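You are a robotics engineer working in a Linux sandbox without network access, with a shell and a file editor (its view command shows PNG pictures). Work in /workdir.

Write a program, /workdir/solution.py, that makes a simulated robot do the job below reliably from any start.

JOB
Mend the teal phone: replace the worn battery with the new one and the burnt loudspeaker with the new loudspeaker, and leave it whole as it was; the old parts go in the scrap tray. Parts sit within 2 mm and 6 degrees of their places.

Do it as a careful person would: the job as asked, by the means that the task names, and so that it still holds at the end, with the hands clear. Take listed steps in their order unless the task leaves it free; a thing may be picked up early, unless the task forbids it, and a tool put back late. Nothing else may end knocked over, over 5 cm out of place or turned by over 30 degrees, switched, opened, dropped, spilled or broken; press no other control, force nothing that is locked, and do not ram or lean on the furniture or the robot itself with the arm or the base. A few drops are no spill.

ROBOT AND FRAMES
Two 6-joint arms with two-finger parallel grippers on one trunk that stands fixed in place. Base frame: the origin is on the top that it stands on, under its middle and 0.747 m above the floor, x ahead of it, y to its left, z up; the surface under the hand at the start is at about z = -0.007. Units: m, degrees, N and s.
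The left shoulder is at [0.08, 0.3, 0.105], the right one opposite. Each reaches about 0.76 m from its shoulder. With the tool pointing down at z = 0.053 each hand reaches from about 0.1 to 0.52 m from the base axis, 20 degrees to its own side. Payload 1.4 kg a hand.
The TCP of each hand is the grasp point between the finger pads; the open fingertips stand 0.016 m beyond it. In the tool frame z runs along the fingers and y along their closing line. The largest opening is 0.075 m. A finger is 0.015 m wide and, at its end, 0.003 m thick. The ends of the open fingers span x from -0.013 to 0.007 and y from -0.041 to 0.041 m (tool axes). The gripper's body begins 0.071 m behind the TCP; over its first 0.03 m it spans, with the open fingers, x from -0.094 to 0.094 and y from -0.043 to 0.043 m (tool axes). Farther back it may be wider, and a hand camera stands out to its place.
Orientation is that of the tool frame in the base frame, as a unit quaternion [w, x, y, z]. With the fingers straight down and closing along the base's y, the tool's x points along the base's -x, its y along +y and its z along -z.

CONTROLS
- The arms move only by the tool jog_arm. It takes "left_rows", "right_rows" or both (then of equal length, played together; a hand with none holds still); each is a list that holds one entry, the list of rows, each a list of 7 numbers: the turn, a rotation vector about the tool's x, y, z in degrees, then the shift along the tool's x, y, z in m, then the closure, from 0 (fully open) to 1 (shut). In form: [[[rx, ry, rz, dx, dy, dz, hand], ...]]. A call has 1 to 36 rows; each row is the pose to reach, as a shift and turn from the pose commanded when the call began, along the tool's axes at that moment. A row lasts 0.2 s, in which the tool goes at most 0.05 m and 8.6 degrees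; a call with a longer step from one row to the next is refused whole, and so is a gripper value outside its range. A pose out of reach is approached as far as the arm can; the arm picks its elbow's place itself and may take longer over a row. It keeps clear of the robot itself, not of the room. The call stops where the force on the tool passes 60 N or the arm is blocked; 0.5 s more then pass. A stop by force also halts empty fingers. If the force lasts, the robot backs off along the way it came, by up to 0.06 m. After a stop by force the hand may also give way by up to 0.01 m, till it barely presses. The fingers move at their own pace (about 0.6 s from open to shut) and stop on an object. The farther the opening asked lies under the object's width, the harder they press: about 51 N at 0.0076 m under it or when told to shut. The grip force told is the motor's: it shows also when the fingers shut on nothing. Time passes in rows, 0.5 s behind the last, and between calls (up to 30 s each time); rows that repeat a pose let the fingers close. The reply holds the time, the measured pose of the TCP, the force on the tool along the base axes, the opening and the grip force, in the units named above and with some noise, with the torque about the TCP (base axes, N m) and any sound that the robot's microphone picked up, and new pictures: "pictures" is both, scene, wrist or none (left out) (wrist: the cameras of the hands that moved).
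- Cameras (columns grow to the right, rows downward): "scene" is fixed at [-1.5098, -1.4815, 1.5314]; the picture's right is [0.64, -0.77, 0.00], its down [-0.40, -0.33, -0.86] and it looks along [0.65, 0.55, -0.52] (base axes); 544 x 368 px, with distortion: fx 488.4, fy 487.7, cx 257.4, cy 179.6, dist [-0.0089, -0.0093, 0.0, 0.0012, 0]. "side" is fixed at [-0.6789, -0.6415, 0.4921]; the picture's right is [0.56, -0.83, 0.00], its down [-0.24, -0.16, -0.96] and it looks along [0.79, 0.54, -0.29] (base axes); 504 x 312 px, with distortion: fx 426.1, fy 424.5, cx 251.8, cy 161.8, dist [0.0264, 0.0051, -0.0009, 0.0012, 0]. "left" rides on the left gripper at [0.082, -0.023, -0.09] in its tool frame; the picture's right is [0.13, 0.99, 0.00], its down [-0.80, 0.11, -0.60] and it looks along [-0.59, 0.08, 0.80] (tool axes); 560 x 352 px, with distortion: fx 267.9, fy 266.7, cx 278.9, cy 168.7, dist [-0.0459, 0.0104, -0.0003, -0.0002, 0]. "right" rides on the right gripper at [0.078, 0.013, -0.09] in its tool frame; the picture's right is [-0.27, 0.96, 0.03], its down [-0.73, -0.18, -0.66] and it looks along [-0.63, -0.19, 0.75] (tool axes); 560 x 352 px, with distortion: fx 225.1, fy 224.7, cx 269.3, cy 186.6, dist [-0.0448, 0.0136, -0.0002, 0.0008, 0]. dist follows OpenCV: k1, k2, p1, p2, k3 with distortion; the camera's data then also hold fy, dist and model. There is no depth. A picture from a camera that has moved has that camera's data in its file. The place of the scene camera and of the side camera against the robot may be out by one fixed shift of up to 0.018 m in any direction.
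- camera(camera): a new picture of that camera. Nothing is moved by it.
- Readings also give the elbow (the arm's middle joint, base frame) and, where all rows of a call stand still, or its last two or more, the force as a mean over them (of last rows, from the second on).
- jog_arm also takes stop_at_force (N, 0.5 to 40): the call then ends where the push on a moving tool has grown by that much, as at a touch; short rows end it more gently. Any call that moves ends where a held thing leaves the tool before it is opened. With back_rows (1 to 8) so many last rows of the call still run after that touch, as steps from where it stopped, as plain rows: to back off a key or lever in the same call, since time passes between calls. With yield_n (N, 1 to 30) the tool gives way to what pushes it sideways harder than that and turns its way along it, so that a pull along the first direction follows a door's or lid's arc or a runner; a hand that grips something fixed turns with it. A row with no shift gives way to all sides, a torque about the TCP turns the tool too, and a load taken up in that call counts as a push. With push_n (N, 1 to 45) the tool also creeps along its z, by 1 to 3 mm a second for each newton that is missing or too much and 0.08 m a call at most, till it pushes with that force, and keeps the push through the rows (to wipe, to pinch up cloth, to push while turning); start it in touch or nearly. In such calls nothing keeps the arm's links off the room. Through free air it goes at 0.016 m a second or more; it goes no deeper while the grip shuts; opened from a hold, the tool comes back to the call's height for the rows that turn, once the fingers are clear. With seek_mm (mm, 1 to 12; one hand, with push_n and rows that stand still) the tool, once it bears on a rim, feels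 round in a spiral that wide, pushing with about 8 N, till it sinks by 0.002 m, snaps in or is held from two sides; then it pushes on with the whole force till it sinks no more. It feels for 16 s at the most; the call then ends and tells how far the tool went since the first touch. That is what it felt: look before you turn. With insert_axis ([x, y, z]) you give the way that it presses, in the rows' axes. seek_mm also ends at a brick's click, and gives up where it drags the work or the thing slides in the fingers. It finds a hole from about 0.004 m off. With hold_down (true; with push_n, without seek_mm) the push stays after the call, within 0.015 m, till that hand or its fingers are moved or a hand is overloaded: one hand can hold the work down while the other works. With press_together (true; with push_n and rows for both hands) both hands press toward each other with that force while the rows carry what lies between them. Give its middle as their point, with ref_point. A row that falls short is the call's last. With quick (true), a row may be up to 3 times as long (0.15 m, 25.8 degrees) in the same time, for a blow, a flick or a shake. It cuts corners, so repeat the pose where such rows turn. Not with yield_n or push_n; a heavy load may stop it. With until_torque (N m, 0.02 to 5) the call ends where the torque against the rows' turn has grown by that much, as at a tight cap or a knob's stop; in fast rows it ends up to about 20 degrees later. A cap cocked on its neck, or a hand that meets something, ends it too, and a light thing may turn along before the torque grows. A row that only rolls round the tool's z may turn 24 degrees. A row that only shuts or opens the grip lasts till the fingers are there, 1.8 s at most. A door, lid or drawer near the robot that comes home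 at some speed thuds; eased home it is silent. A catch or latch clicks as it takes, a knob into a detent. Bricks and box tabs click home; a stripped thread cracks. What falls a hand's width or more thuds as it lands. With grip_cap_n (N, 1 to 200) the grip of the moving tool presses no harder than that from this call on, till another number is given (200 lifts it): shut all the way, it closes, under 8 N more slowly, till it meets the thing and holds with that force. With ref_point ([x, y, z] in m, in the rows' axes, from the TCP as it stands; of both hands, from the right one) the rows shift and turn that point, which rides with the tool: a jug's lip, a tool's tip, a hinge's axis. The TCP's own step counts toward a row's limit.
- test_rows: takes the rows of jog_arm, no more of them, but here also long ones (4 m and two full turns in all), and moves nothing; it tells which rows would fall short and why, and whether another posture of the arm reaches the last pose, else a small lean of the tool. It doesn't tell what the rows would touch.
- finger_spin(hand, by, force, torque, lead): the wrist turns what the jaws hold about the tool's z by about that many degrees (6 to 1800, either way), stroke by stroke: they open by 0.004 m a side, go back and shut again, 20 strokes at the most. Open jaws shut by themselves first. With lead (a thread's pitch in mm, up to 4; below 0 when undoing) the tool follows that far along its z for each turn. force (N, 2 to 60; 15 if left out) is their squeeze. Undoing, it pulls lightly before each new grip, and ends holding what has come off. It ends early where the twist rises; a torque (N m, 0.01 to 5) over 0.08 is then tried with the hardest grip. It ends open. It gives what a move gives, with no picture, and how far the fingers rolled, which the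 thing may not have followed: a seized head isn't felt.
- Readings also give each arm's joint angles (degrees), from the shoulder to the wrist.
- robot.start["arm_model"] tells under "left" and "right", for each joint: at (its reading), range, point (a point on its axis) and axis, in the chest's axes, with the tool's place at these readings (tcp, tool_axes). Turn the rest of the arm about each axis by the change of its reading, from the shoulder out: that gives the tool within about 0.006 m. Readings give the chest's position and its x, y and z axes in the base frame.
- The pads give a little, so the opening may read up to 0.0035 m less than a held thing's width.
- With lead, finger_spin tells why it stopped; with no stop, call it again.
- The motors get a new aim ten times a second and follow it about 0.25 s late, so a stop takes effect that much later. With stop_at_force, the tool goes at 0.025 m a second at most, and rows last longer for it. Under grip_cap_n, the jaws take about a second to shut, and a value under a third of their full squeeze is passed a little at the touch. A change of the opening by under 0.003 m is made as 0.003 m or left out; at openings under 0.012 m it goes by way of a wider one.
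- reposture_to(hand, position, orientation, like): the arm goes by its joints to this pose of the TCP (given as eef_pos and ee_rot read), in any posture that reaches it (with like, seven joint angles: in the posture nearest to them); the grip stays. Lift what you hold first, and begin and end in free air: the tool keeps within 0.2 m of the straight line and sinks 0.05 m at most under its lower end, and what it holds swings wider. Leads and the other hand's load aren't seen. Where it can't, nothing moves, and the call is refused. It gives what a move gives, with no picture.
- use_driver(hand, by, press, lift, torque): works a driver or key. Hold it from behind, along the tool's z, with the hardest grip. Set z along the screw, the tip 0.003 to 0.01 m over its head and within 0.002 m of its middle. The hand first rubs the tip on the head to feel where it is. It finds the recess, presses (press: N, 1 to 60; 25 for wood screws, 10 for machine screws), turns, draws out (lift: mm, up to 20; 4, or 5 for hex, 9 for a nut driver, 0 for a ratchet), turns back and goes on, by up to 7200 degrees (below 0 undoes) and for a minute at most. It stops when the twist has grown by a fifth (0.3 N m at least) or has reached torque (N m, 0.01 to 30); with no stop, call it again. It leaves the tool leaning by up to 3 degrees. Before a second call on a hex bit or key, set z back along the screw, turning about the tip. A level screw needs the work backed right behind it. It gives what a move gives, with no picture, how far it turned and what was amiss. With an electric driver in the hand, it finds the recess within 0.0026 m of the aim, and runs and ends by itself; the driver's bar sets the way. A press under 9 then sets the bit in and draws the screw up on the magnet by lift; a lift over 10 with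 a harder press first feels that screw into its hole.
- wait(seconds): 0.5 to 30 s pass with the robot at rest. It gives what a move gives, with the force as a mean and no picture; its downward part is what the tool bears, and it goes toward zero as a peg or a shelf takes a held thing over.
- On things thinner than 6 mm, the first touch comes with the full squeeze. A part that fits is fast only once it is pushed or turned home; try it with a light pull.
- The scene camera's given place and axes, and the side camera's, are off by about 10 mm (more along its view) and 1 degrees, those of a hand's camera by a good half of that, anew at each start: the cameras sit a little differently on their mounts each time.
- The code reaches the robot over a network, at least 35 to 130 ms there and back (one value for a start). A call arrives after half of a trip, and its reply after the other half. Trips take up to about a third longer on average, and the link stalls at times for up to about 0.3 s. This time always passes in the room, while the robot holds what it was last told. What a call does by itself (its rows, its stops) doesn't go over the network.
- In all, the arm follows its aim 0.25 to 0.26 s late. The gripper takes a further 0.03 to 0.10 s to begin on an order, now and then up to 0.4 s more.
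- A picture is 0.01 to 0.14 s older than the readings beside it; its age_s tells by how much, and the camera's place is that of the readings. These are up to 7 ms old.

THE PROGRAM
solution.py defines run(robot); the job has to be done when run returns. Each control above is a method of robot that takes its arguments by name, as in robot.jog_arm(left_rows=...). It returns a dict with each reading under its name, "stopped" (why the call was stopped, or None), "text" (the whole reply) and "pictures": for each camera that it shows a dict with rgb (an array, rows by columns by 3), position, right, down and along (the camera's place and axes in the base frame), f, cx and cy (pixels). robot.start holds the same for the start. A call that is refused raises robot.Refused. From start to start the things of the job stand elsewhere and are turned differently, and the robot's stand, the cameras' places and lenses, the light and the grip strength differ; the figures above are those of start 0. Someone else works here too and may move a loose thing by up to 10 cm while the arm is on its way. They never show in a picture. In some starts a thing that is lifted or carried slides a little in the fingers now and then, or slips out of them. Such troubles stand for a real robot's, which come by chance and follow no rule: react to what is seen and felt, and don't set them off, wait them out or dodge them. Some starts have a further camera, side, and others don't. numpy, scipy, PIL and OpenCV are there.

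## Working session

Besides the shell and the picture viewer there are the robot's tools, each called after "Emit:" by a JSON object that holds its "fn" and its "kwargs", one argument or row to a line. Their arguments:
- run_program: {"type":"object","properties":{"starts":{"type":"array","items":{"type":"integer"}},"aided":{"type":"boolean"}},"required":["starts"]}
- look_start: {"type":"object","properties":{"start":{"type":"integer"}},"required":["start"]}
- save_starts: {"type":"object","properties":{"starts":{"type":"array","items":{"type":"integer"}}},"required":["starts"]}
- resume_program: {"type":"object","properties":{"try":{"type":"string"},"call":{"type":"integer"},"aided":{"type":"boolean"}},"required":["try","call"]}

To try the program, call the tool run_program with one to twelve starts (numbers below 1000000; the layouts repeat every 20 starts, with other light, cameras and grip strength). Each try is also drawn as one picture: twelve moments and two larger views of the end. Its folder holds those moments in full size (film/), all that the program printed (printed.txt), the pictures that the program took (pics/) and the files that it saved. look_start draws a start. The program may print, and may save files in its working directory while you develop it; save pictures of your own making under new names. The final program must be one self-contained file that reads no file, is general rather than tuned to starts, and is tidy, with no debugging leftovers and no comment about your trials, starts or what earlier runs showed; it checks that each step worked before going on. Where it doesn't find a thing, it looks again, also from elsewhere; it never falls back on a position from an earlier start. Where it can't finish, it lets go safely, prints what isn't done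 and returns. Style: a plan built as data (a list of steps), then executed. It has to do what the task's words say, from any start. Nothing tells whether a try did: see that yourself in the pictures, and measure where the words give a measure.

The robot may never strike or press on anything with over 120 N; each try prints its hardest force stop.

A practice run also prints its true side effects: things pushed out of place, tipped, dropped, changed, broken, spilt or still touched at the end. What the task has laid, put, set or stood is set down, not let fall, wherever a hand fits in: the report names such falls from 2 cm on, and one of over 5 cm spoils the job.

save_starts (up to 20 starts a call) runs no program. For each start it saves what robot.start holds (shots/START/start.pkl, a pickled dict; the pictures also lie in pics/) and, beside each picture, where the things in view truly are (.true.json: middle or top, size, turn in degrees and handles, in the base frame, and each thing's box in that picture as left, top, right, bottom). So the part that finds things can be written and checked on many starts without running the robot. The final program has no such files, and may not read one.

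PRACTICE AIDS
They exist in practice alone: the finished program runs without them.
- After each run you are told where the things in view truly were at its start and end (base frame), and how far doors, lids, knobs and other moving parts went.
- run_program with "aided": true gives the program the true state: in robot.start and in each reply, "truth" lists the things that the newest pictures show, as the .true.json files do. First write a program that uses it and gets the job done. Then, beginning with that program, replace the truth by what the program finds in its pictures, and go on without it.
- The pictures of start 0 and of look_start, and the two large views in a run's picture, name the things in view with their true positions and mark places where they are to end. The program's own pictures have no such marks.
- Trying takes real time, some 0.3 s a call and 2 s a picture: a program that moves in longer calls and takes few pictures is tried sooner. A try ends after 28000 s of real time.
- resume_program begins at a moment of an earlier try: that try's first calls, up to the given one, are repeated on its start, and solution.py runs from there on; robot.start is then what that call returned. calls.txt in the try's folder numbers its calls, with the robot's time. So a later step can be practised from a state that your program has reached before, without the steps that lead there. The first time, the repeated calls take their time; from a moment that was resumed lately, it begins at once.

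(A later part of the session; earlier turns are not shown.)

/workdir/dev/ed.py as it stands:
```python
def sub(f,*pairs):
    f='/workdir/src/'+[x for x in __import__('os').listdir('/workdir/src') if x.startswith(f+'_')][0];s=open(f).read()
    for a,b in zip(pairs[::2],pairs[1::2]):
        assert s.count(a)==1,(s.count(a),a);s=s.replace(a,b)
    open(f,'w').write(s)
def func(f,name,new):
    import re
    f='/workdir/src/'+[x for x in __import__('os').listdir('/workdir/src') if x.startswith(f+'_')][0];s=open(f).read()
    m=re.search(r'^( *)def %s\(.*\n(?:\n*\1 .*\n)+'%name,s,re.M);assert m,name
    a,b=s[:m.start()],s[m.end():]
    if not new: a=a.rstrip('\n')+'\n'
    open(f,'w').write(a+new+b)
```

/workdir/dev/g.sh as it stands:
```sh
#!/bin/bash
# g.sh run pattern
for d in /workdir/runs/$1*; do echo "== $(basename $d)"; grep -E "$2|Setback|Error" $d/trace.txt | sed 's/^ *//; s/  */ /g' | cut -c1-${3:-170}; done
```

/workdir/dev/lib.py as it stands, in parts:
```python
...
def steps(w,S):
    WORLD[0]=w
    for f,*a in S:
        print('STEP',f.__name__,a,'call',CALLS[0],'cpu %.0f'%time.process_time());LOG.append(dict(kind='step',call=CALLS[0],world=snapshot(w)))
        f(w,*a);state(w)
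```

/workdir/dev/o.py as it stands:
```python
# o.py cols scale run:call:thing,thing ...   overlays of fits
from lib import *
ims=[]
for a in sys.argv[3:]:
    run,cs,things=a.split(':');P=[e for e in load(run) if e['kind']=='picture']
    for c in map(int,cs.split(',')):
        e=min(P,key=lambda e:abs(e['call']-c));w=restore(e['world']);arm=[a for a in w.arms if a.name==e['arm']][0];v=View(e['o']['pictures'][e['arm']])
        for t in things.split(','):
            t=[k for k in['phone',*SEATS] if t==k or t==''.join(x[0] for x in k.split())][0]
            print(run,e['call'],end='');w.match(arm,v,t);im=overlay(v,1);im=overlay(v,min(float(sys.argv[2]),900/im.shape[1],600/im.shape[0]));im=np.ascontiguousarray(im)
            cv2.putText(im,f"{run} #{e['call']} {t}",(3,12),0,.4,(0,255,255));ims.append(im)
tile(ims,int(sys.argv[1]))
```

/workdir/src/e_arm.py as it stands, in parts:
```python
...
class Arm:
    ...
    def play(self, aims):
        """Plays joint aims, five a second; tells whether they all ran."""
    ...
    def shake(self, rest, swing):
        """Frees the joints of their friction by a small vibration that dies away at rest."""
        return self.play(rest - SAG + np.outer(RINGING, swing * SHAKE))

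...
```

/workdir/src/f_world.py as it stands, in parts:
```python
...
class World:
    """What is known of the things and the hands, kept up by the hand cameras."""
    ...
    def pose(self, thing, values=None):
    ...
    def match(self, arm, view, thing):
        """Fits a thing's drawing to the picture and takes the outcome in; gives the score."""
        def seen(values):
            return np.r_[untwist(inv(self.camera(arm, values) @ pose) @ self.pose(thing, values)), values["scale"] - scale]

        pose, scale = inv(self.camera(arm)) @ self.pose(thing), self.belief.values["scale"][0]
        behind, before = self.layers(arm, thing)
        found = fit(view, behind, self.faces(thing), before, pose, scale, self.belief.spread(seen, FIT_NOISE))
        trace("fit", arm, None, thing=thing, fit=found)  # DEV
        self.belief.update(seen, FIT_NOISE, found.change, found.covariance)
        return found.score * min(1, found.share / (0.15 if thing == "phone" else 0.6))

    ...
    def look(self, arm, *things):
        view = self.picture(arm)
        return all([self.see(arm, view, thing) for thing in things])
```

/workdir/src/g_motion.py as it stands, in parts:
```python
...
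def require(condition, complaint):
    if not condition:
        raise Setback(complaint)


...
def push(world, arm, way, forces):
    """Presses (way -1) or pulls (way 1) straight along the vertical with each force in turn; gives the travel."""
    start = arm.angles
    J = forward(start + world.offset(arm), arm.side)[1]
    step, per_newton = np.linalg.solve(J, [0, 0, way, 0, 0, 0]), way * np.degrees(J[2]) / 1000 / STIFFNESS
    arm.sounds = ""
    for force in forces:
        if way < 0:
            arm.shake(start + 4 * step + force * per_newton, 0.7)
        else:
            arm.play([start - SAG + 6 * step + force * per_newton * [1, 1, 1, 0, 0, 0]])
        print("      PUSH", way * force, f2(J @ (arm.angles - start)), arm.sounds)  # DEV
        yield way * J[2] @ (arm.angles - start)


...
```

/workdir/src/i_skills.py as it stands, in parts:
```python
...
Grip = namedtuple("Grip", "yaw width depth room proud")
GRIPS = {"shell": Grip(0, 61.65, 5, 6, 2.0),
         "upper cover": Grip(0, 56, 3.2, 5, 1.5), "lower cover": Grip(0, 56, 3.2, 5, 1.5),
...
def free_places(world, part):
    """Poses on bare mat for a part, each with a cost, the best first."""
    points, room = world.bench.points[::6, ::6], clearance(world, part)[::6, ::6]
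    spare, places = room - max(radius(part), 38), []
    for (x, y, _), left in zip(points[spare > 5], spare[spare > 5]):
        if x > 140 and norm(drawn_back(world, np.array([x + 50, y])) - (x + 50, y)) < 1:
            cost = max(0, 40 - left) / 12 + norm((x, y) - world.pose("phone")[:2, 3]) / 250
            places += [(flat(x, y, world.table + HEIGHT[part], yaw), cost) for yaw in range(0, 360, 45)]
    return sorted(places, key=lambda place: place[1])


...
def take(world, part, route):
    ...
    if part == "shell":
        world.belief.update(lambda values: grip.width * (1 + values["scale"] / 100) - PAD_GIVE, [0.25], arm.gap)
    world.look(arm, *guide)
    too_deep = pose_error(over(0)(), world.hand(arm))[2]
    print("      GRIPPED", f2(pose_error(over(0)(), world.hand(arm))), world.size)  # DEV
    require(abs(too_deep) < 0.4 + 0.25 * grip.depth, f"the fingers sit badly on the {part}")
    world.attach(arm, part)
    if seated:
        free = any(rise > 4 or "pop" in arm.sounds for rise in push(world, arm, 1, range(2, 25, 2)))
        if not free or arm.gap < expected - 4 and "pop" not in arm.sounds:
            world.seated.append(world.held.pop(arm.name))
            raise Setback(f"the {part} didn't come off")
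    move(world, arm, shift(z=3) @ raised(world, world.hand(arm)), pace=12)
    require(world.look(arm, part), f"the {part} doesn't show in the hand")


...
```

View /workdir/pics/m.png

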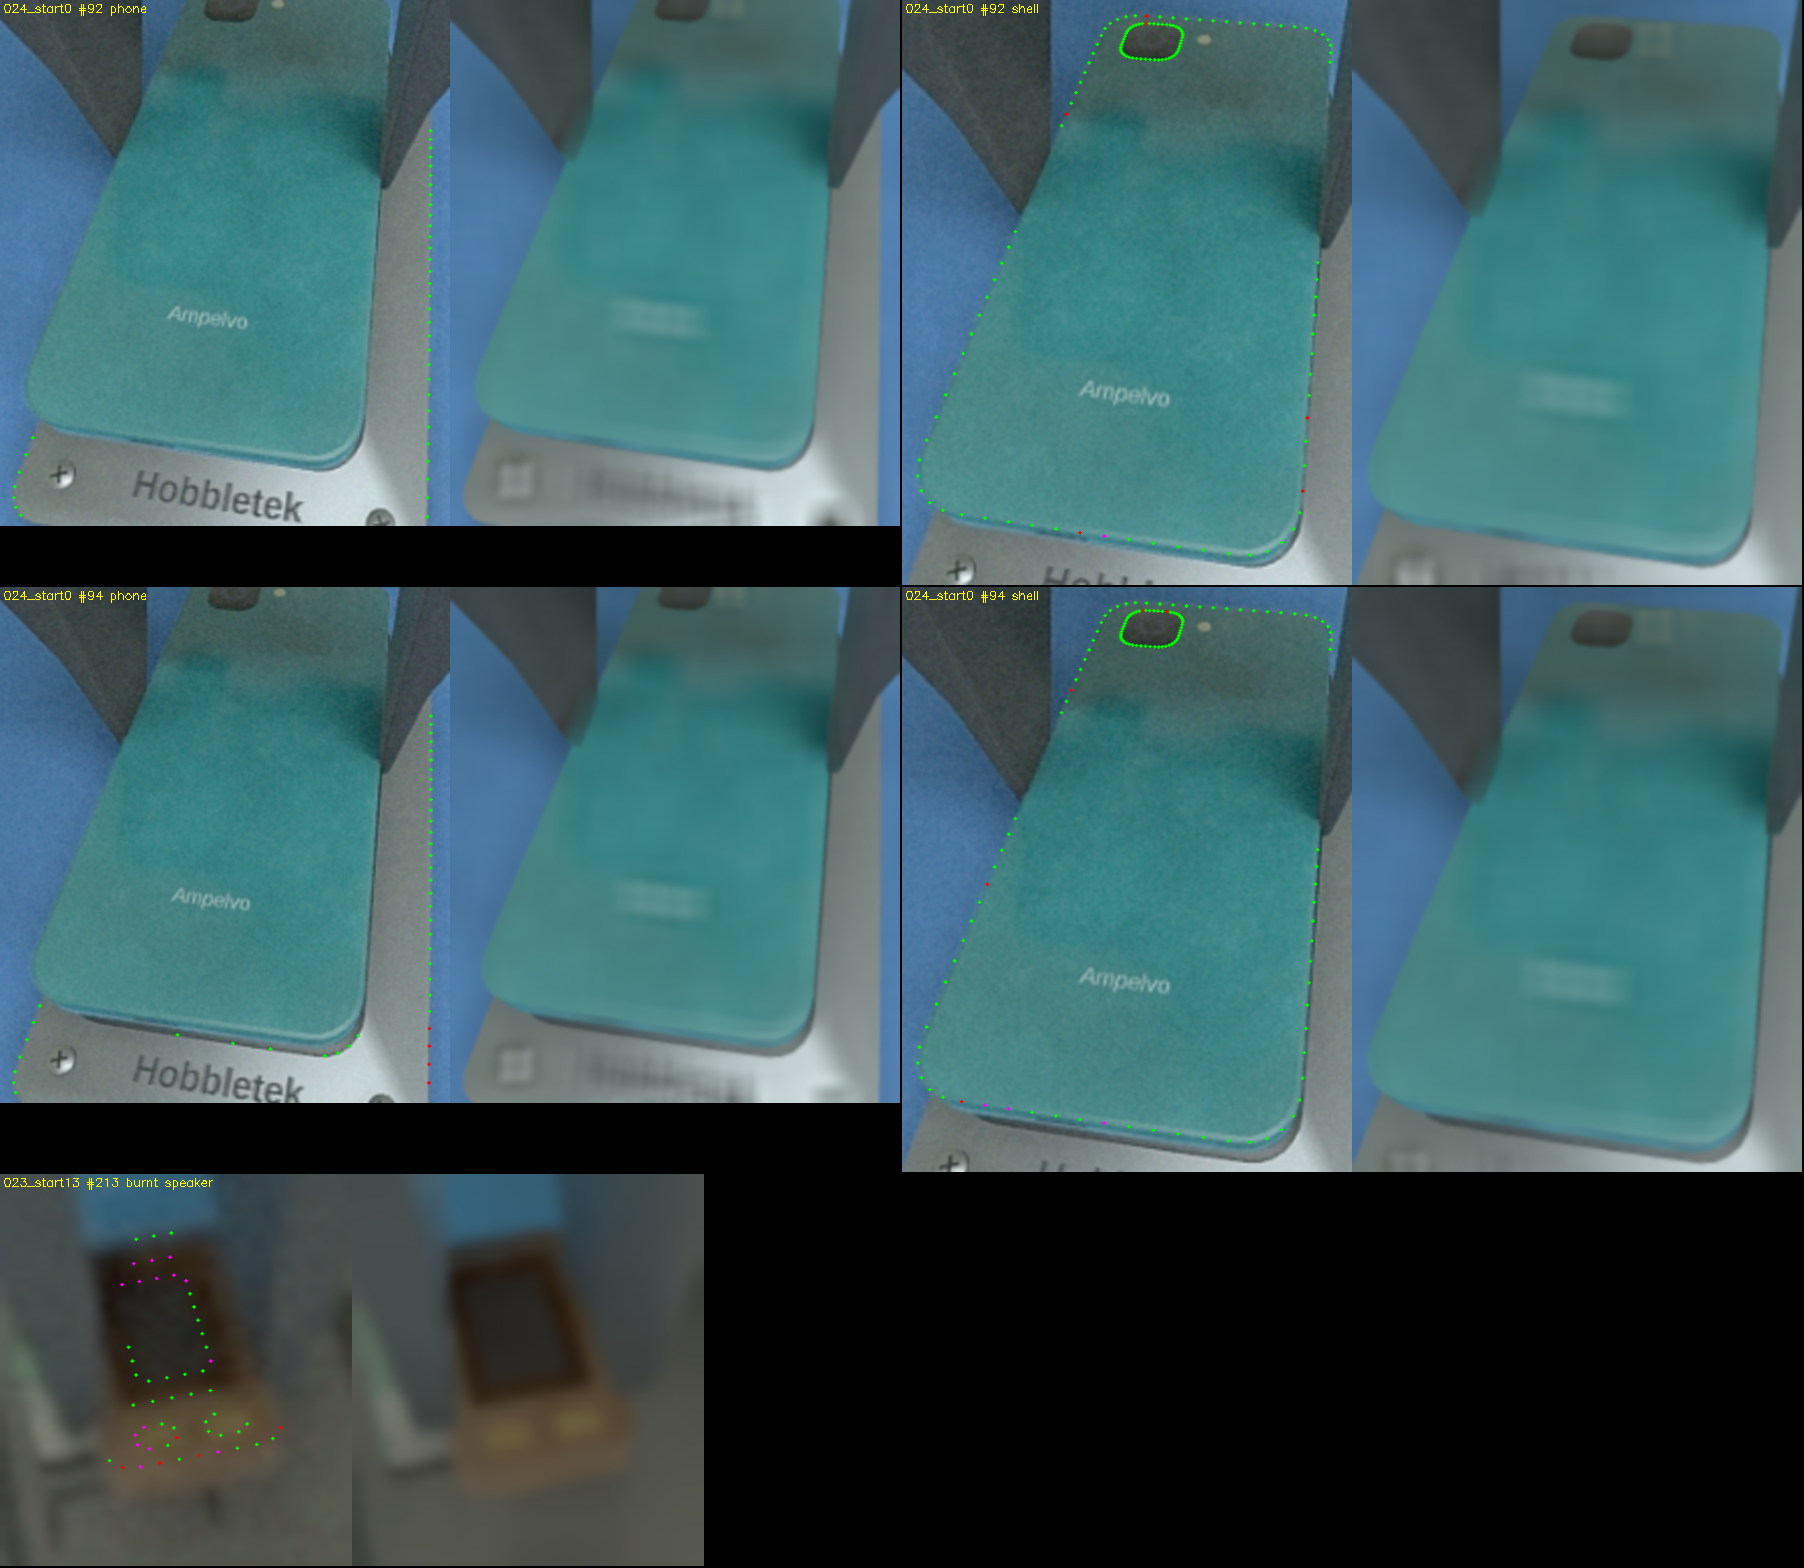

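```bash
cd /workdir/dev; python3 - <<'E'
from ed import *
sub('f','''found.share / (0.15 if thing == "phone" else 0.6))''','''found.share / (0.03 if thing == "phone" else 0.35 if thing in self.held.values() else 0.55))''')
E
```

```text
(no output)
```

Emit:
{"fn": "resume_program", "kwargs": {
  "try": "023_start0",
  "call": 82
}}

```text
start 0: the program ran to its end; ended at 387 s after 186 calls; force stops 0; side effects: ph shell is still touched; picture: runs/025_start0/film.png
truly, at the start (base frame, m): phone frame middle [0.35, 0.038, 0.026], turned -100.0 degrees; battery middle [0.287, 0.245, 0.007], turned 127.0 degrees; back shell middle [0.35, 0.038, 0.029], turned -100.0 degrees; scrap top [0.313, -0.282, -0.003], turned -97.0 degrees; scrap tray middle [0.313, -0.282, 0.006], turned -97.0 degrees; parts rest middle [0.295, 0.216, -0.001], turned -71.0 degrees; air duster can middle [0.584, -0.496, 0.083], turned -68.0 degrees; leaflet middle [0.602, -0.088, 0.116], turned -100.0 degrees; shell carton middle [0.723, 0.417, 0.077], turned -111.0 degrees; shell carton middle [0.728, 0.421, 0.044], turned -106.0 degrees; shell carton middle [0.732, 0.424, 0.01], turned -113.0 degrees
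truly, at the end (base frame, m): phone frame middle [0.35, 0.038, 0.026], turned -100.0 degrees; battery middle [0.287, 0.245, 0.007], turned 127.0 degrees; loudspeaker middle [0.309, 0.18, 0.007], turned 87.0 degrees; back shell middle [0.35, 0.038, 0.029], turned -101.0 degrees; scrap top [0.313, -0.282, -0.003], turned -97.0 degrees; parts rest middle [0.295, 0.216, -0.001], turned -71.0 degrees; scrap tray middle [0.313, -0.282, 0.006], turned -97.0 degrees; leaflet middle [0.602, -0.088, 0.116], turned -100.0 degrees; air duster can middle [0.584, -0.496, 0.083], turned -68.0 degrees
```

```bash
cd /workdir; dev/g.sh 025 "RES"
```

```text
== 025_start0
RES pull shake 14 -0.1 -4.5 29.9 -2.3 -1.0 0.0 pop
RES end shake 14 -0.1 -4.5 29.9 -2.3 -1.0 0.0
RES before 0.18 -0.11 2.89 -0.31 0.19 0.06
RES at 1 0.17 -0.10 2.79 -0.30 0.17 0.03 0.6 -1.4 1.4
RES at 4 0.07 -0.11 1.38 -0.27 0.19 0.04 0.8 0.0 4.3
RES at 8 0.01 0.07 1.46 -0.30 0.24 0.02 1.0 -0.8 9.9
RES at 12 0.13 0.08 1.29 -0.26 0.23 0.03 0.0 0.0 10.5
RES at 16 0.14 0.19 1.17 -0.34 0.26 0.03 0.9 -0.2 15.0
RES at 20 0.35 0.31 0.14 -0.24 0.24 0.04 snap 0.1 -1.7 17.0
RES home 0.38 0.28 0.44 -0.19 0.18 0.05
RES pull rock 24 -0.0 -9.3 55.5 -4.9 -2.6 0.1 pop
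RES end rock 24 -0.0 -9.3 55.5 -4.9 -2.6 0.1
RES before 0.37 0.04 3.19 0.03 0.23 -0.01
RES at 1 -0.14 0.32 1.75 0.02 0.37 -0.01 1.2 0.1 4.2
RES at 4 -0.22 0.25 1.53 0.07 0.35 -0.02 -0.9 0.9 3.8
RES at 8 -0.38 0.21 1.51 0.02 0.34 0.01 1.5 -1.3 7.5
RES at 12 -0.32 0.15 1.36 0.00 0.34 -0.02 0.3 0.8 12.5
RES at 16 -0.34 0.20 1.08 -0.11 0.24 -0.01 0.3 0.0 15.9
RES at 20 0.17 0.24 0.34 -0.20 0.21 0.06 snap 0.4 -1.0 17.0
RES home 0.35 0.29 0.54 -0.16 0.17 0.07
RES pull side 22 -3.6 -6.5 51.1 -3.8 -1.0 0.0 pop
RES end side 22 -3.6 -6.5 51.1 -3.8 -1.0 0.0
RES before -0.10 0.03 3.02 -0.40 0.07 0.07
RES at 1 -0.11 0.08 1.57 -0.38 0.08 0.02 0.0 0.5 1.9
RES at 4 -0.22 0.10 1.65 -0.42 0.14 0.03 0.1 0.0 3.9
RES at 8 -0.21 0.17 1.51 -0.31 0.12 0.01 -0.1 -0.2 8.9
RES at 12 -0.15 0.31 1.61 -0.36 0.10 0.09 2.3 -1.6 11.8
RES at 16 -0.09 0.30 1.36 -0.36 0.17 0.09 -0.2 -1.2 16.1
RES at 20 0.22 0.31 0.28 -0.32 0.20 0.03 snap -0.5 -0.6 17.4
RES home 0.42 0.31 0.50 -0.29 0.18 0.04
RES pull cart 18 2.1 -1.7 28.3 -0.0 0.1 0.0 pop
RES end cart 18 2.1 -1.7 28.3 -0.0 0.1 0.0
RES before 0.12 -0.17 3.25 0.26 -0.14 -0.06
RES at 1 -0.24 0.03 1.66 0.25 -0.10 -0.06 -1.0 0.1 1.8
RES at 4 -0.21 0.03 1.76 0.21 -0.06 -0.05 -1.1 2.1 1.7
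RES at 8 -0.18 0.05 1.72 0.21 -0.03 -0.06 -0.2 -0.6 5.1
RES at 12 -0.25 0.10 1.41 0.24 -0.00 -0.07 0.1 1.2 12.6
RES at 16 -0.16 0.11 1.23 0.19 0.09 -0.04 0.4 0.0 14.1
RES at 20 0.17 0.18 0.31 -0.01 0.25 -0.07 snap -0.1 0.6 17.9
RES home 0.35 0.21 0.49 -0.00 0.19 -0.06
RES pull plain 26 1.5 -10.2 62.0 -5.1 -3.0 -0.0 pop
RES end plain 26 1.5 -10.2 62.0 -5.1 -3.0 -0.0
RES before 0.28 0.35 3.86 -0.06 0.07 0.07
RES at 1 -0.03 0.52 1.65 -0.08 0.03 0.12 0.5 -0.8 1.1
RES at 4 -0.21 0.48 1.70 -0.07 0.09 0.09 -0.4 -0.3 3.3
RES at 8 -0.14 0.48 1.64 -0.10 0.13 0.12 0.2 -1.6 7.9
RES at 12 -0.16 0.48 1.55 -0.10 0.12 0.10 1.0 0.3 10.0
RES at 16 -0.22 0.45 1.24 -0.12 0.23 0.10 -0.6 0.0 14.5
RES at 20 -0.10 0.47 1.25 -0.09 0.20 0.09 -0.1 0.7 17.2
RES at 25 0.27 0.27 0.14 -0.11 0.29 0.13 snap -1.4 -0.6 21.5
RES home 0.27 0.23 0.59 -0.06 0.22 0.08
```

```bash
cd /workdir/dev; python3 - <<'E'
from ed import *
sub('g','''        if way < 0:
            arm.shake(start + 4 * step + force * per_newton, 0.7)
        else:
            arm.play([start - SAG + 6 * step + force * per_newton * [1, 1, 1, 0, 0, 0]])
''','''        arm.shake(start + 4 * step + force * per_newton, 1 if way > 0 else 0.7)
''')
sub('i','range(2, 25, 2)','range(1, 23, 2)','rise > 4 or','rise > 7 or','''    require(world.look(arm, part), f"the {part} doesn't show in the hand")''','''    world.look(arm, part)''',
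'''world.pose("phone")[:2, 3]) / 250''','''world.pose("phone")[:2, 3]) / 400 + max(0, 1 - abs(y) / 150)''','5, 6, 2.0)','5, 6, 1.6)')
E
cat > ../solution.py <<'E'
import sys;sys.path.insert(0,'/workdir/dev')
from lib import *
STEPS=[(survey,),(find_phone,),(calibrate,),(find_tray,),(find,'new battery'),(find,'new speaker'),
 (set_aside,'shell'),(set_aside,'upper cover'),(set_aside,'lower cover'),(scrap,'worn battery'),(scrap,'burnt speaker'),
 (install,'new battery'),(install,'new speaker'),(install,'upper cover'),(install,'lower cover'),(install,'shell')]
@logged
def run(robot): steps(World(robot),STEPS)
E
```

```text
(no output)
```

Emit:
{"fn": "run_program", "kwargs": {
  "starts": [13,0,1]
}}

```text
start 13: the program ran to its end; ended at 590 s after 379 calls; force stops 0; side effects: ph board cover is still touched; picture: runs/026_start13/film.png
truly, at the start (base frame, m): phone frame middle [0.343, -0.093, 0.028], turned -94.0 degrees; battery middle [0.333, 0.131, 0.011], turned -74.0 degrees; loudspeaker middle [0.338, 0.073, 0.011], turned 106.0 degrees; back shell middle [0.343, -0.093, 0.031], turned -94.0 degrees; scrap top [0.324, -0.414, 0.0], turned -95.0 degrees; scrap tray middle [0.324, -0.414, 0.009], turned -95.0 degrees; parts rest middle [0.337, 0.108, 0.002], turned -79.0 degrees; shell carton middle [0.631, 0.373, 0.083], turned -75.0 degrees; shell carton middle [0.633, 0.379, 0.048], turned -70.0 degrees; shell carton middle [0.634, 0.385, 0.014], turned -77.0 degrees; leaflet middle [0.547, -0.023, 0.126], turned -95.0 degrees; air duster can middle [0.586, -0.589, 0.082], turned -44.0 degrees
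truly, at the end (base frame, m): phone frame middle [0.343, -0.093, 0.028], turned -94.0 degrees; camera module middle [0.396, -0.082, 0.03], turned -94.0 degrees; battery middle [0.337, -0.093, 0.031], turned -95.0 degrees; loudspeaker middle [0.292, -0.101, 0.032], turned -95.0 degrees; large board cover middle [0.383, -0.097, 0.04], turned -94.0 degrees; narrow bottom cover middle [0.236, -0.23, -0.001], turned -90.0 degrees; back shell middle [0.132, -0.094, 0.0], turned 0.0 degrees; worn battery middle [0.328, -0.386, 0.002], turned -90.0 degrees; burnt loudspeaker middle [0.323, -0.448, 0.002], turned -179.0 degrees; scrap top [0.324, -0.414, 0.0], turned -95.0 degrees; leaflet middle [0.547, -0.023, 0.126], turned -95.0 degrees; parts rest middle [0.337, 0.107, 0.002], turned -79.0 degrees; scrap tray middle [0.324, -0.414, 0.009], turned -95.0 degrees

start 0: the program ran to its end; ended at 695 s after 442 calls; force stops 0; side effects: none; picture: runs/026_start0/film.png
truly, at the start (base frame, m): phone frame middle [0.35, 0.038, 0.026], turned -100.0 degrees; battery middle [0.287, 0.245, 0.007], turned 127.0 degrees; back shell middle [0.35, 0.038, 0.029], turned -100.0 degrees; scrap top [0.313, -0.282, -0.003], turned -97.0 degrees; scrap tray middle [0.313, -0.282, 0.006], turned -97.0 degrees; parts rest middle [0.295, 0.216, -0.001], turned -71.0 degrees; air duster can middle [0.584, -0.496, 0.083], turned -68.0 degrees; leaflet middle [0.602, -0.088, 0.116], turned -100.0 degrees; shell carton middle [0.723, 0.417, 0.077], turned -111.0 degrees; shell carton middle [0.728, 0.421, 0.044], turned -106.0 degrees; shell carton middle [0.732, 0.424, 0.01], turned -113.0 degrees
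truly, at the end (base frame, m): phone frame middle [0.35, 0.038, 0.026], turned -100.0 degrees; battery middle [0.343, 0.04, 0.029], turned -101.0 degrees; narrow bottom cover middle [0.234, 0.501, -0.004], turned -47.0 degrees; back shell middle [0.35, 0.405, -0.003], turned -92.0 degrees; worn battery middle [0.308, -0.256, -0.001], turned -92.0 degrees; burnt loudspeaker middle [0.306, -0.316, -0.001], turned 178.0 degrees; scrap top [0.314, -0.281, -0.003], turned -97.0 degrees; scrap tray middle [0.314, -0.281, 0.006], turned -97.0 degrees; parts rest middle [0.295, 0.216, -0.001], turned -71.0 degrees; air duster can middle [0.584, -0.496, 0.083], turned -68.0 degrees

start 1: the program ran to its end; ended at 153 s after 95 calls; force stops 0; side effects: none; picture: runs/026_start1/film.png
truly, at the start (base frame, m): phone frame middle [0.359, -0.029, 0.033], turned -87.0 degrees; battery middle [0.454, 0.221, 0.013], turned -79.0 degrees; loudspeaker middle [0.461, 0.158, 0.013], turned -87.0 degrees; back shell middle [0.359, -0.029, 0.036], turned -87.0 degrees; scrap top [0.387, -0.347, 0.002], turned -80.0 degrees; scrap tray middle [0.387, -0.347, 0.01], turned -80.0 degrees; parts rest middle [0.455, 0.193, 0.005], turned -82.0 degrees; leaflet middle [0.584, -0.111, 0.125], turned -90.0 degrees; shell carton middle [0.574, 0.495, 0.081], turned -86.0 degrees; shell carton middle [0.577, 0.5, 0.048], turned -81.0 degrees; shell carton middle [0.579, 0.505, 0.015], turned -88.0 degrees; air duster can middle [0.653, -0.549, 0.085], turned -44.0 degrees
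truly, at the end (base frame, m): phone frame middle [0.359, -0.029, 0.033], turned -87.0 degrees; battery middle [0.454, 0.221, 0.013], turned -79.0 degrees; loudspeaker middle [0.461, 0.158, 0.013], turned -87.0 degrees; large board cover middle [0.403, -0.027, 0.036], turned -87.0 degrees; narrow bottom cover middle [0.305, -0.032, 0.036], turned -87.0 degrees; back shell middle [0.302, 0.144, 0.003], turned -137.0 degrees; worn battery middle [0.352, -0.029, 0.035], turned -87.0 degrees; scrap top [0.387, -0.347, 0.002], turned -80.0 degrees; parts rest middle [0.455, 0.193, 0.005], turned -82.0 degrees; scrap tray middle [0.387, -0.347, 0.01], turned -80.0 degrees; leaflet middle [0.584, -0.111, 0.125], turned -90.0 degrees; shell carton middle [0.574, 0.495, 0.081], turned -86.0 degrees
```

```bash
cd /workdir; dev/g.sh 026 "STEP (ins)|FELT|GAP|PUSH.*(pop|snap)|BEFORE|HOME"
```

```text
== 026_start0
FELT 1.52 -0.47 0.42 0.06 -0.03 0.16 0.9940023449769275
GAP shell 60.8 60.64283186565363 0.9974506385345278
PUSH 13 -0.27 -3.21 24.63 -2.04 -1.16 0.00 pop
GAP upper cover 55.199999999999996 54.983322254616404 0.9970236116895786
PUSH 3 0.89 -0.92 5.35 -0.17 -0.24 0.09 pop
GAP lower cover 55.199999999999996 54.98619783428238 0.9970749613264711
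PUSH 1 -0.41 0.10 2.04 0.12 0.14 -0.02 pop
FELT 2.48 1.75 0.13 0.33 -0.61 0.02 0.9966125972066765
GAP worn battery 48.800000000000004 48.99691095624003 0.9969382191248006
PUSH 1 0.24 0.39 3.00 0.07 -0.03 0.00 pop
GAP burnt speaker 12.4 12.704201359867318 0.9966324529314204
STEP install ['new battery'] call 219 cpu 24
GAP new battery 48.800000000000004 48.98101731891259 0.9966203463782519
GAP new battery 48.800000000000004 48.97425683518542 0.9964851367037084
BEFORE 0.13 0.25 3.39 0.51 -0.14 0.03
PUSH -16 -0.27 -0.34 -5.71 -0.09 0.17 0.01 snap
HOME new battery -0.17 -0.01 0.12 0.09 -0.05 -0.06
STEP install ['new speaker'] call 293 cpu 33
GAP new speaker 12.4 12.695006320178681 0.9959563470719618
BEFORE 0.07 0.01 2.74 0.19 -0.11 -0.01
PUSH -8 -0.06 -1.31 -4.50 -0.29 0.16 0.02 snap
HOME new speaker 0.30 -0.79 -0.79 0.21 -0.06 -0.20
STEP install ['upper cover'] call 369 cpu 39
GAP upper cover 55.199999999999996 54.914478167223116 0.9957942529861271
BEFORE -0.31 0.05 3.27 0.01 -0.07 -0.06
PUSH -12 0.17 0.25 -5.31 0.14 -0.02 -0.01 snap
HOME upper cover -0.21 -0.04 0.49 -0.11 0.10 -0.10
STEP install ['lower cover'] call 435 cpu 44
raise Setback(complaint)
lib.Setback: lost sight of the lower cover
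== 026_start1
FELT 2.14 -0.82 0.67 0.05 -0.66 0.05 1.0280356971544506
GAP shell 62.8 62.89582963017314 1.0339956144391427
PUSH 7 -0.91 -3.58 13.04 -1.14 -0.32 -0.18 pop
raise Setback(complaint)
lib.Setback: the shell doesn't lie where it was set down
== 026_start13
FELT 0.47 0.36 -2.55 -0.03 -0.39 0.05 0.9734791814561865
GAP shell 58.4 57.927645349749014 0.9534086836942257
PUSH 3 -0.51 0.15 3.09 -0.01 0.18 0.05 pop
GAP upper cover 53.1 52.62608000287205 0.9549300000512867
PUSH 9 -0.33 1.65 18.26 0.90 -0.75 0.02 pop
GAP lower cover 53.1 52.65019807034245 0.9553606798275437
PUSH 3 0.25 0.04 3.72 -0.08 0.09 -0.12 pop
GAP worn battery 47.0 46.91321634594475 0.955264326918895
PUSH 9 0.14 1.60 15.70 0.95 -0.34 -0.17 pop
GAP burnt speaker 12.0 12.133100551837979 0.9546397464586749
PUSH 3 0.09 -0.19 4.31 -0.15 0.01 -0.21 pop
STEP install ['new battery'] call 208 cpu 22
FELT 3.39 -0.27 0.99 -0.07 -1.03 0.11 0.9545959328551633
GAP new battery 47.0 47.03873422623268 0.9577746845246535
BEFORE -0.12 0.10 2.31 0.28 -0.19 -0.02
PUSH -30 -4.84 3.89 -12.72 1.26 1.42 -0.14 snap
HOME new battery -0.72 0.02 0.62 -0.22 -0.01 0.03
STEP install ['new speaker'] call 270 cpu 30
GAP new speaker 12.0 12.170528056890362 0.9573917688889971
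GAP new speaker 12.0 12.167630248656259 0.9571786947541366
BEFORE 0.09 0.39 3.15 0.07 -0.23 0.00
BEFORE 0.15 0.02 2.55 -0.07 0.16 0.11
PUSH -25 -0.97 0.60 -4.38 0.17 0.23 -0.04 snap
HOME new speaker 0.25 -0.18 0.84 0.26 0.14 0.27
STEP install ['upper cover'] call 360 cpu 42
GAP upper cover 53.3 52.74129840803542 0.9569874715720611
raise Setback(complaint)
lib.Setback: a place is out of reach
```

```bash
cd /workdir; t(){ grep -v "settle\|picture" runs/$1/trace.txt | sed '/Traceback/,$d' | tail -$2 | sed 's/^ *//; s/  */ /g' | cut -c1-190; echo; }; t 026_start0 9; t 026_start1 9; t 026_start13 16; grep -E " AT |BEFORE|PUSH -" runs/026_start13/trace.txt | sed 's/^ *//; s/  */ /g' | tail -50
```

```text
#436 play l n23 t688 p 234.7 512.9 54.1 | dq 0.0 0.4 -0.6 0.3 0.3 0.4 | F -0.2 -1.1 0.2 | gap 75.2 
fit lower cover -0.62 -0.35 -0.03 0.17 0.67 -0.04 0.00 score 0.69 share 1.00
#438 play l n8 t690 p 230.3 508.4 9.7 | dq -0.1 -0.1 0.4 0.4 -0.0 0.1 | F -1.3 -0.4 -0.3 | gap 66.0 
fit lower cover -0.15 -0.64 -0.05 0.17 -0.18 0.08 0.05 score 0.49 share 1.00
fit lower cover -0.24 -0.69 0.07 0.26 -0.28 0.12 0.01 score 0.48 share 1.00
#440 play l n6 t693 p 231.6 510.1 0.3 | dq -0.0 0.7 0.1 0.0 -0.0 -0.1 | F 1.1 0.9 -0.8 | gap 66.0 
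#441 play l n6 t694 p 232.4 510.8 2.7 | dq 0.1 0.2 0.1 0.0 0.1 0.0 | F 0.0 0.4 0.3 | gap 66.0 
fit lower cover 0.78 0.11 0.19 0.06 -0.19 0.07 -0.01 score 0.42 share 1.00
fit lower cover 0.85 0.10 0.14 0.18 -0.21 0.23 0.01 score 0.42 share 1.00

fit shell -5.92 0.52 0.46 0.69 -5.25 -0.01 -0.01 score 0.10 share 0.65
#90 play l n8 t146 p 293.7 126.9 11.1 | dq 0.2 0.4 0.2 0.4 -0.1 0.1 | F 0.9 0.2 0.0 | gap 62.8 
#91 play l n9 t148 p 293.9 127.6 2.6 | dq 0.1 -0.3 -0.6 1.7 -0.1 0.0 | F 0.6 -0.5 2.5 | gap 62.8 
LAID 3.54 -0.38 -0.72 -0.25 -0.60 0.21
#92 play l n2 t149 p 293.8 128.0 3.0 | dq -0.0 0.3 0.0 0.2 0.0 -0.0 | F 0.0 -0.4 1.8 | gap 62.8 
#93 play l n3 t150 p 293.6 127.9 3.0 | dq -0.0 0.3 0.0 0.2 -0.1 0.0 | F 1.8 -0.9 -0.9 | gap 74.9 
#94 play l n11 t153 p 294.0 127.9 56.7 | dq -0.2 0.1 0.4 -0.4 0.1 -0.1 | F 0.2 0.9 0.1 | gap 74.9 
fit shell -0.15 5.14 0.29 0.20 -0.07 1.23 -0.05 score 0.13 share 0.78
fit shell 3.50 -8.99 0.34 0.20 -0.59 -8.33 0.01 score 0.05 share 0.71

fit upper cover -0.02 0.08 0.18 -0.02 -0.16 0.06 0.12 score 0.77 share 1.00
ALIGN 0.21 0.20 -0.02 -0.11 -0.23 0.04
#372 play r n3 t582 p 334.9 -228.7 -2.4 | dq 0.0 0.3 0.1 0.1 0.0 -0.0 | F 0.4 0.1 -0.4 | gap 53.3 
GAP upper cover 53.3 52.74129840803542 0.9569874715720611
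fit upper cover -0.18 -0.25 -0.02 -0.12 -0.07 0.01 0.05 score 0.80 share 0.78
GRIPPED 0.28 -0.13 -0.01 -0.21 -0.33 0.06 0.9569766715526795
#374 play r n10 t585 p 335.7 -228.0 58.6 | dq 0.0 0.3 -0.1 -0.0 0.1 -0.1 | F 0.4 0.0 0.6 | gap 53.3 
fit upper cover 0.03 -0.09 0.02 -0.25 0.26 -0.07 -0.03 score 0.83 share 0.78
#376 play r n9 t588 p 384.7 -95.3 58.3 | dq 0.1 0.1 -0.3 0.3 -0.1 -0.3 | F -0.3 1.0 -0.4 | gap 53.3 
fit phone 0.24 -0.45 -0.27 -0.12 -0.03 -0.06 -0.04 score 0.77 share 0.34
fit upper cover -0.14 -0.02 -0.09 -0.15 -0.18 -0.04 0.01 score 0.72 share 0.78
#378 play r n6 t590 p 384.7 -96.3 40.0 | dq -0.1 0.2 0.1 0.2 -0.0 -0.2 | F -0.4 -0.1 -0.1 | gap 53.3 
fit phone 0.26 0.30 -0.02 0.04 -0.10 0.02 -0.02 score 0.81 share 0.26
fit upper cover -0.20 -0.02 0.02 -0.09 -0.75 0.01 0.17 score 0.52 share 0.78
fit upper cover -0.34 -0.23 1.38 -0.07 -12.61 -1.11 0.07 score 0.55 share 0.78
ALIGN 0.02 0.78 -2.56 1.18 12.47 1.00

PUSH -7 -2.95 1.13 -3.89 0.37 0.69 -0.02 
BEFORE -0.12 0.10 2.31 0.28 -0.19 -0.02
PUSH -1 -0.09 -0.08 -0.93 -0.15 -0.10 -0.02 
AT -0.16 0.14 1.63 0.16 -0.32 -0.05
PUSH -4 -0.12 0.09 -1.56 -0.16 0.01 -0.00 
AT -0.05 0.10 1.53 0.11 -0.26 -0.03
PUSH -8 -0.67 0.17 -2.02 -0.09 0.13 -0.03 
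AT -0.10 0.08 1.58 0.10 -0.16 -0.02
PUSH -12 -1.26 0.39 -2.74 0.03 0.22 -0.09 
AT -0.07 0.13 1.48 0.09 -0.15 -0.01
PUSH -16 -1.54 0.68 -3.48 0.06 0.37 0.02 
AT -0.08 0.10 1.45 0.03 -0.12 0.08
PUSH -20 -2.00 0.69 -3.93 0.09 0.46 -0.03 
AT -0.07 0.11 1.42 0.02 -0.11 0.08
PUSH -25 -3.56 2.49 -6.59 0.62 0.82 -0.13 
AT 0.02 0.03 1.18 -0.00 -0.12 0.07
PUSH -30 -4.84 3.89 -12.72 1.26 1.42 -0.14 snap
AT -0.57 -0.01 0.47 0.08 0.00 0.09
BEFORE 0.09 0.39 3.15 0.07 -0.23 0.00
PUSH -1 0.33 1.13 -1.17 0.23 -0.15 0.05 
AT 0.75 1.14 2.43 0.37 -0.39 0.03
PUSH -4 -0.33 0.57 -3.52 0.05 0.08 -0.02 
AT 0.14 0.31 0.27 0.28 -0.19 -0.03
PUSH -8 -0.23 0.44 -4.00 0.11 0.18 -0.14 
AT 0.09 0.18 0.20 0.33 -0.14 -0.04
PUSH -12 -1.05 0.83 -4.39 0.07 0.24 0.01 
AT 0.01 0.02 0.23 0.38 -0.14 0.01
PUSH -16 -1.05 0.82 -4.86 0.04 0.27 0.01 
AT 0.08 0.06 0.17 0.41 -0.17 0.02
PUSH -20 -0.94 0.64 -5.12 0.07 0.30 -0.02 
AT 0.07 0.01 0.21 0.46 -0.15 0.03
PUSH -25 -1.23 0.79 -5.63 0.34 0.09 -0.00 
AT 0.08 0.00 0.17 0.80 -0.40 0.01
PUSH -30 -2.94 -0.01 -7.05 -0.03 0.48 0.10 
AT 0.08 -0.05 -0.02 0.74 -0.34 0.01
BEFORE 0.15 0.02 2.55 -0.07 0.16 0.11
PUSH -1 0.38 0.28 -1.77 0.14 -0.17 -0.07 
AT 0.26 0.12 1.10 0.04 0.05 0.08
PUSH -4 -0.08 0.41 -2.27 0.20 -0.08 -0.06 
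AT 0.10 -0.12 0.92 0.17 0.10 0.09
PUSH -8 -0.50 0.60 -2.94 0.20 0.09 -0.05 
AT 0.05 -0.23 0.71 0.15 0.17 0.11
PUSH -12 -0.25 0.18 -3.52 0.15 0.09 -0.10 
AT 0.11 -0.27 0.55 0.05 0.13 0.18
PUSH -16 -0.57 0.55 -3.63 0.16 0.13 -0.05 
AT 0.05 -0.33 0.70 0.00 0.17 0.19
PUSH -20 -0.66 0.53 -4.04 0.17 0.12 -0.05 
AT 0.08 -0.29 0.62 0.12 0.12 0.21
PUSH -25 -0.97 0.60 -4.38 0.17 0.23 -0.04 snap
AT 0.07 -0.34 0.66 0.13 0.17 0.21
```

```bash
cd /workdir; grep -v "settle" runs/026_start1/trace.txt | sed '/Traceback/,$d' | tail -19 | head -10 | sed 's/^ *//; s/  */ /g' | cut -c1-150; cd dev; python3 o.py 2 6 026_start1:87,89,95:s 026_start0:442:lc 026_start13:379:uc 026_start13:340:ns >/dev/null
```

```text
#85 play l n9 t138 p 355.3 -47.6 52.4 | dq 0.2 1.6 0.5 -0.6 0.8 -0.0 | F 0.9 -1.9 -0.2 | gap 62.8 {'heard': 'pop'}
PUSH 7 -0.91 -3.58 13.04 -1.14 -0.32 -0.18 pop
#86 play l n5 t140 p 357.8 -48.2 66.5 | dq -0.0 -0.3 0.4 -0.6 -0.1 -0.1 | F -1.9 1.3 -1.5 | gap 62.8 
#87 picture left
fit shell 0.04 0.14 0.04 -0.10 0.25 0.01 -0.06 score 0.62 share 0.67
#88 play l n13 t143 p 293.0 126.6 56.8 | dq 0.2 0.3 0.3 0.3 -0.1 0.5 | F 0.1 1.0 -0.6 | gap 62.8 
#89 picture left
BELOW [136. 0. 0. 0.]
fit shell -0.04 -0.01 0.00 -0.13 -0.01 -0.02 0.00 score -0.03 share 0.67
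fit shell -5.92 0.52 0.46 0.69 -5.25 -0.01 -0.01 score 0.10 share 0.65
```

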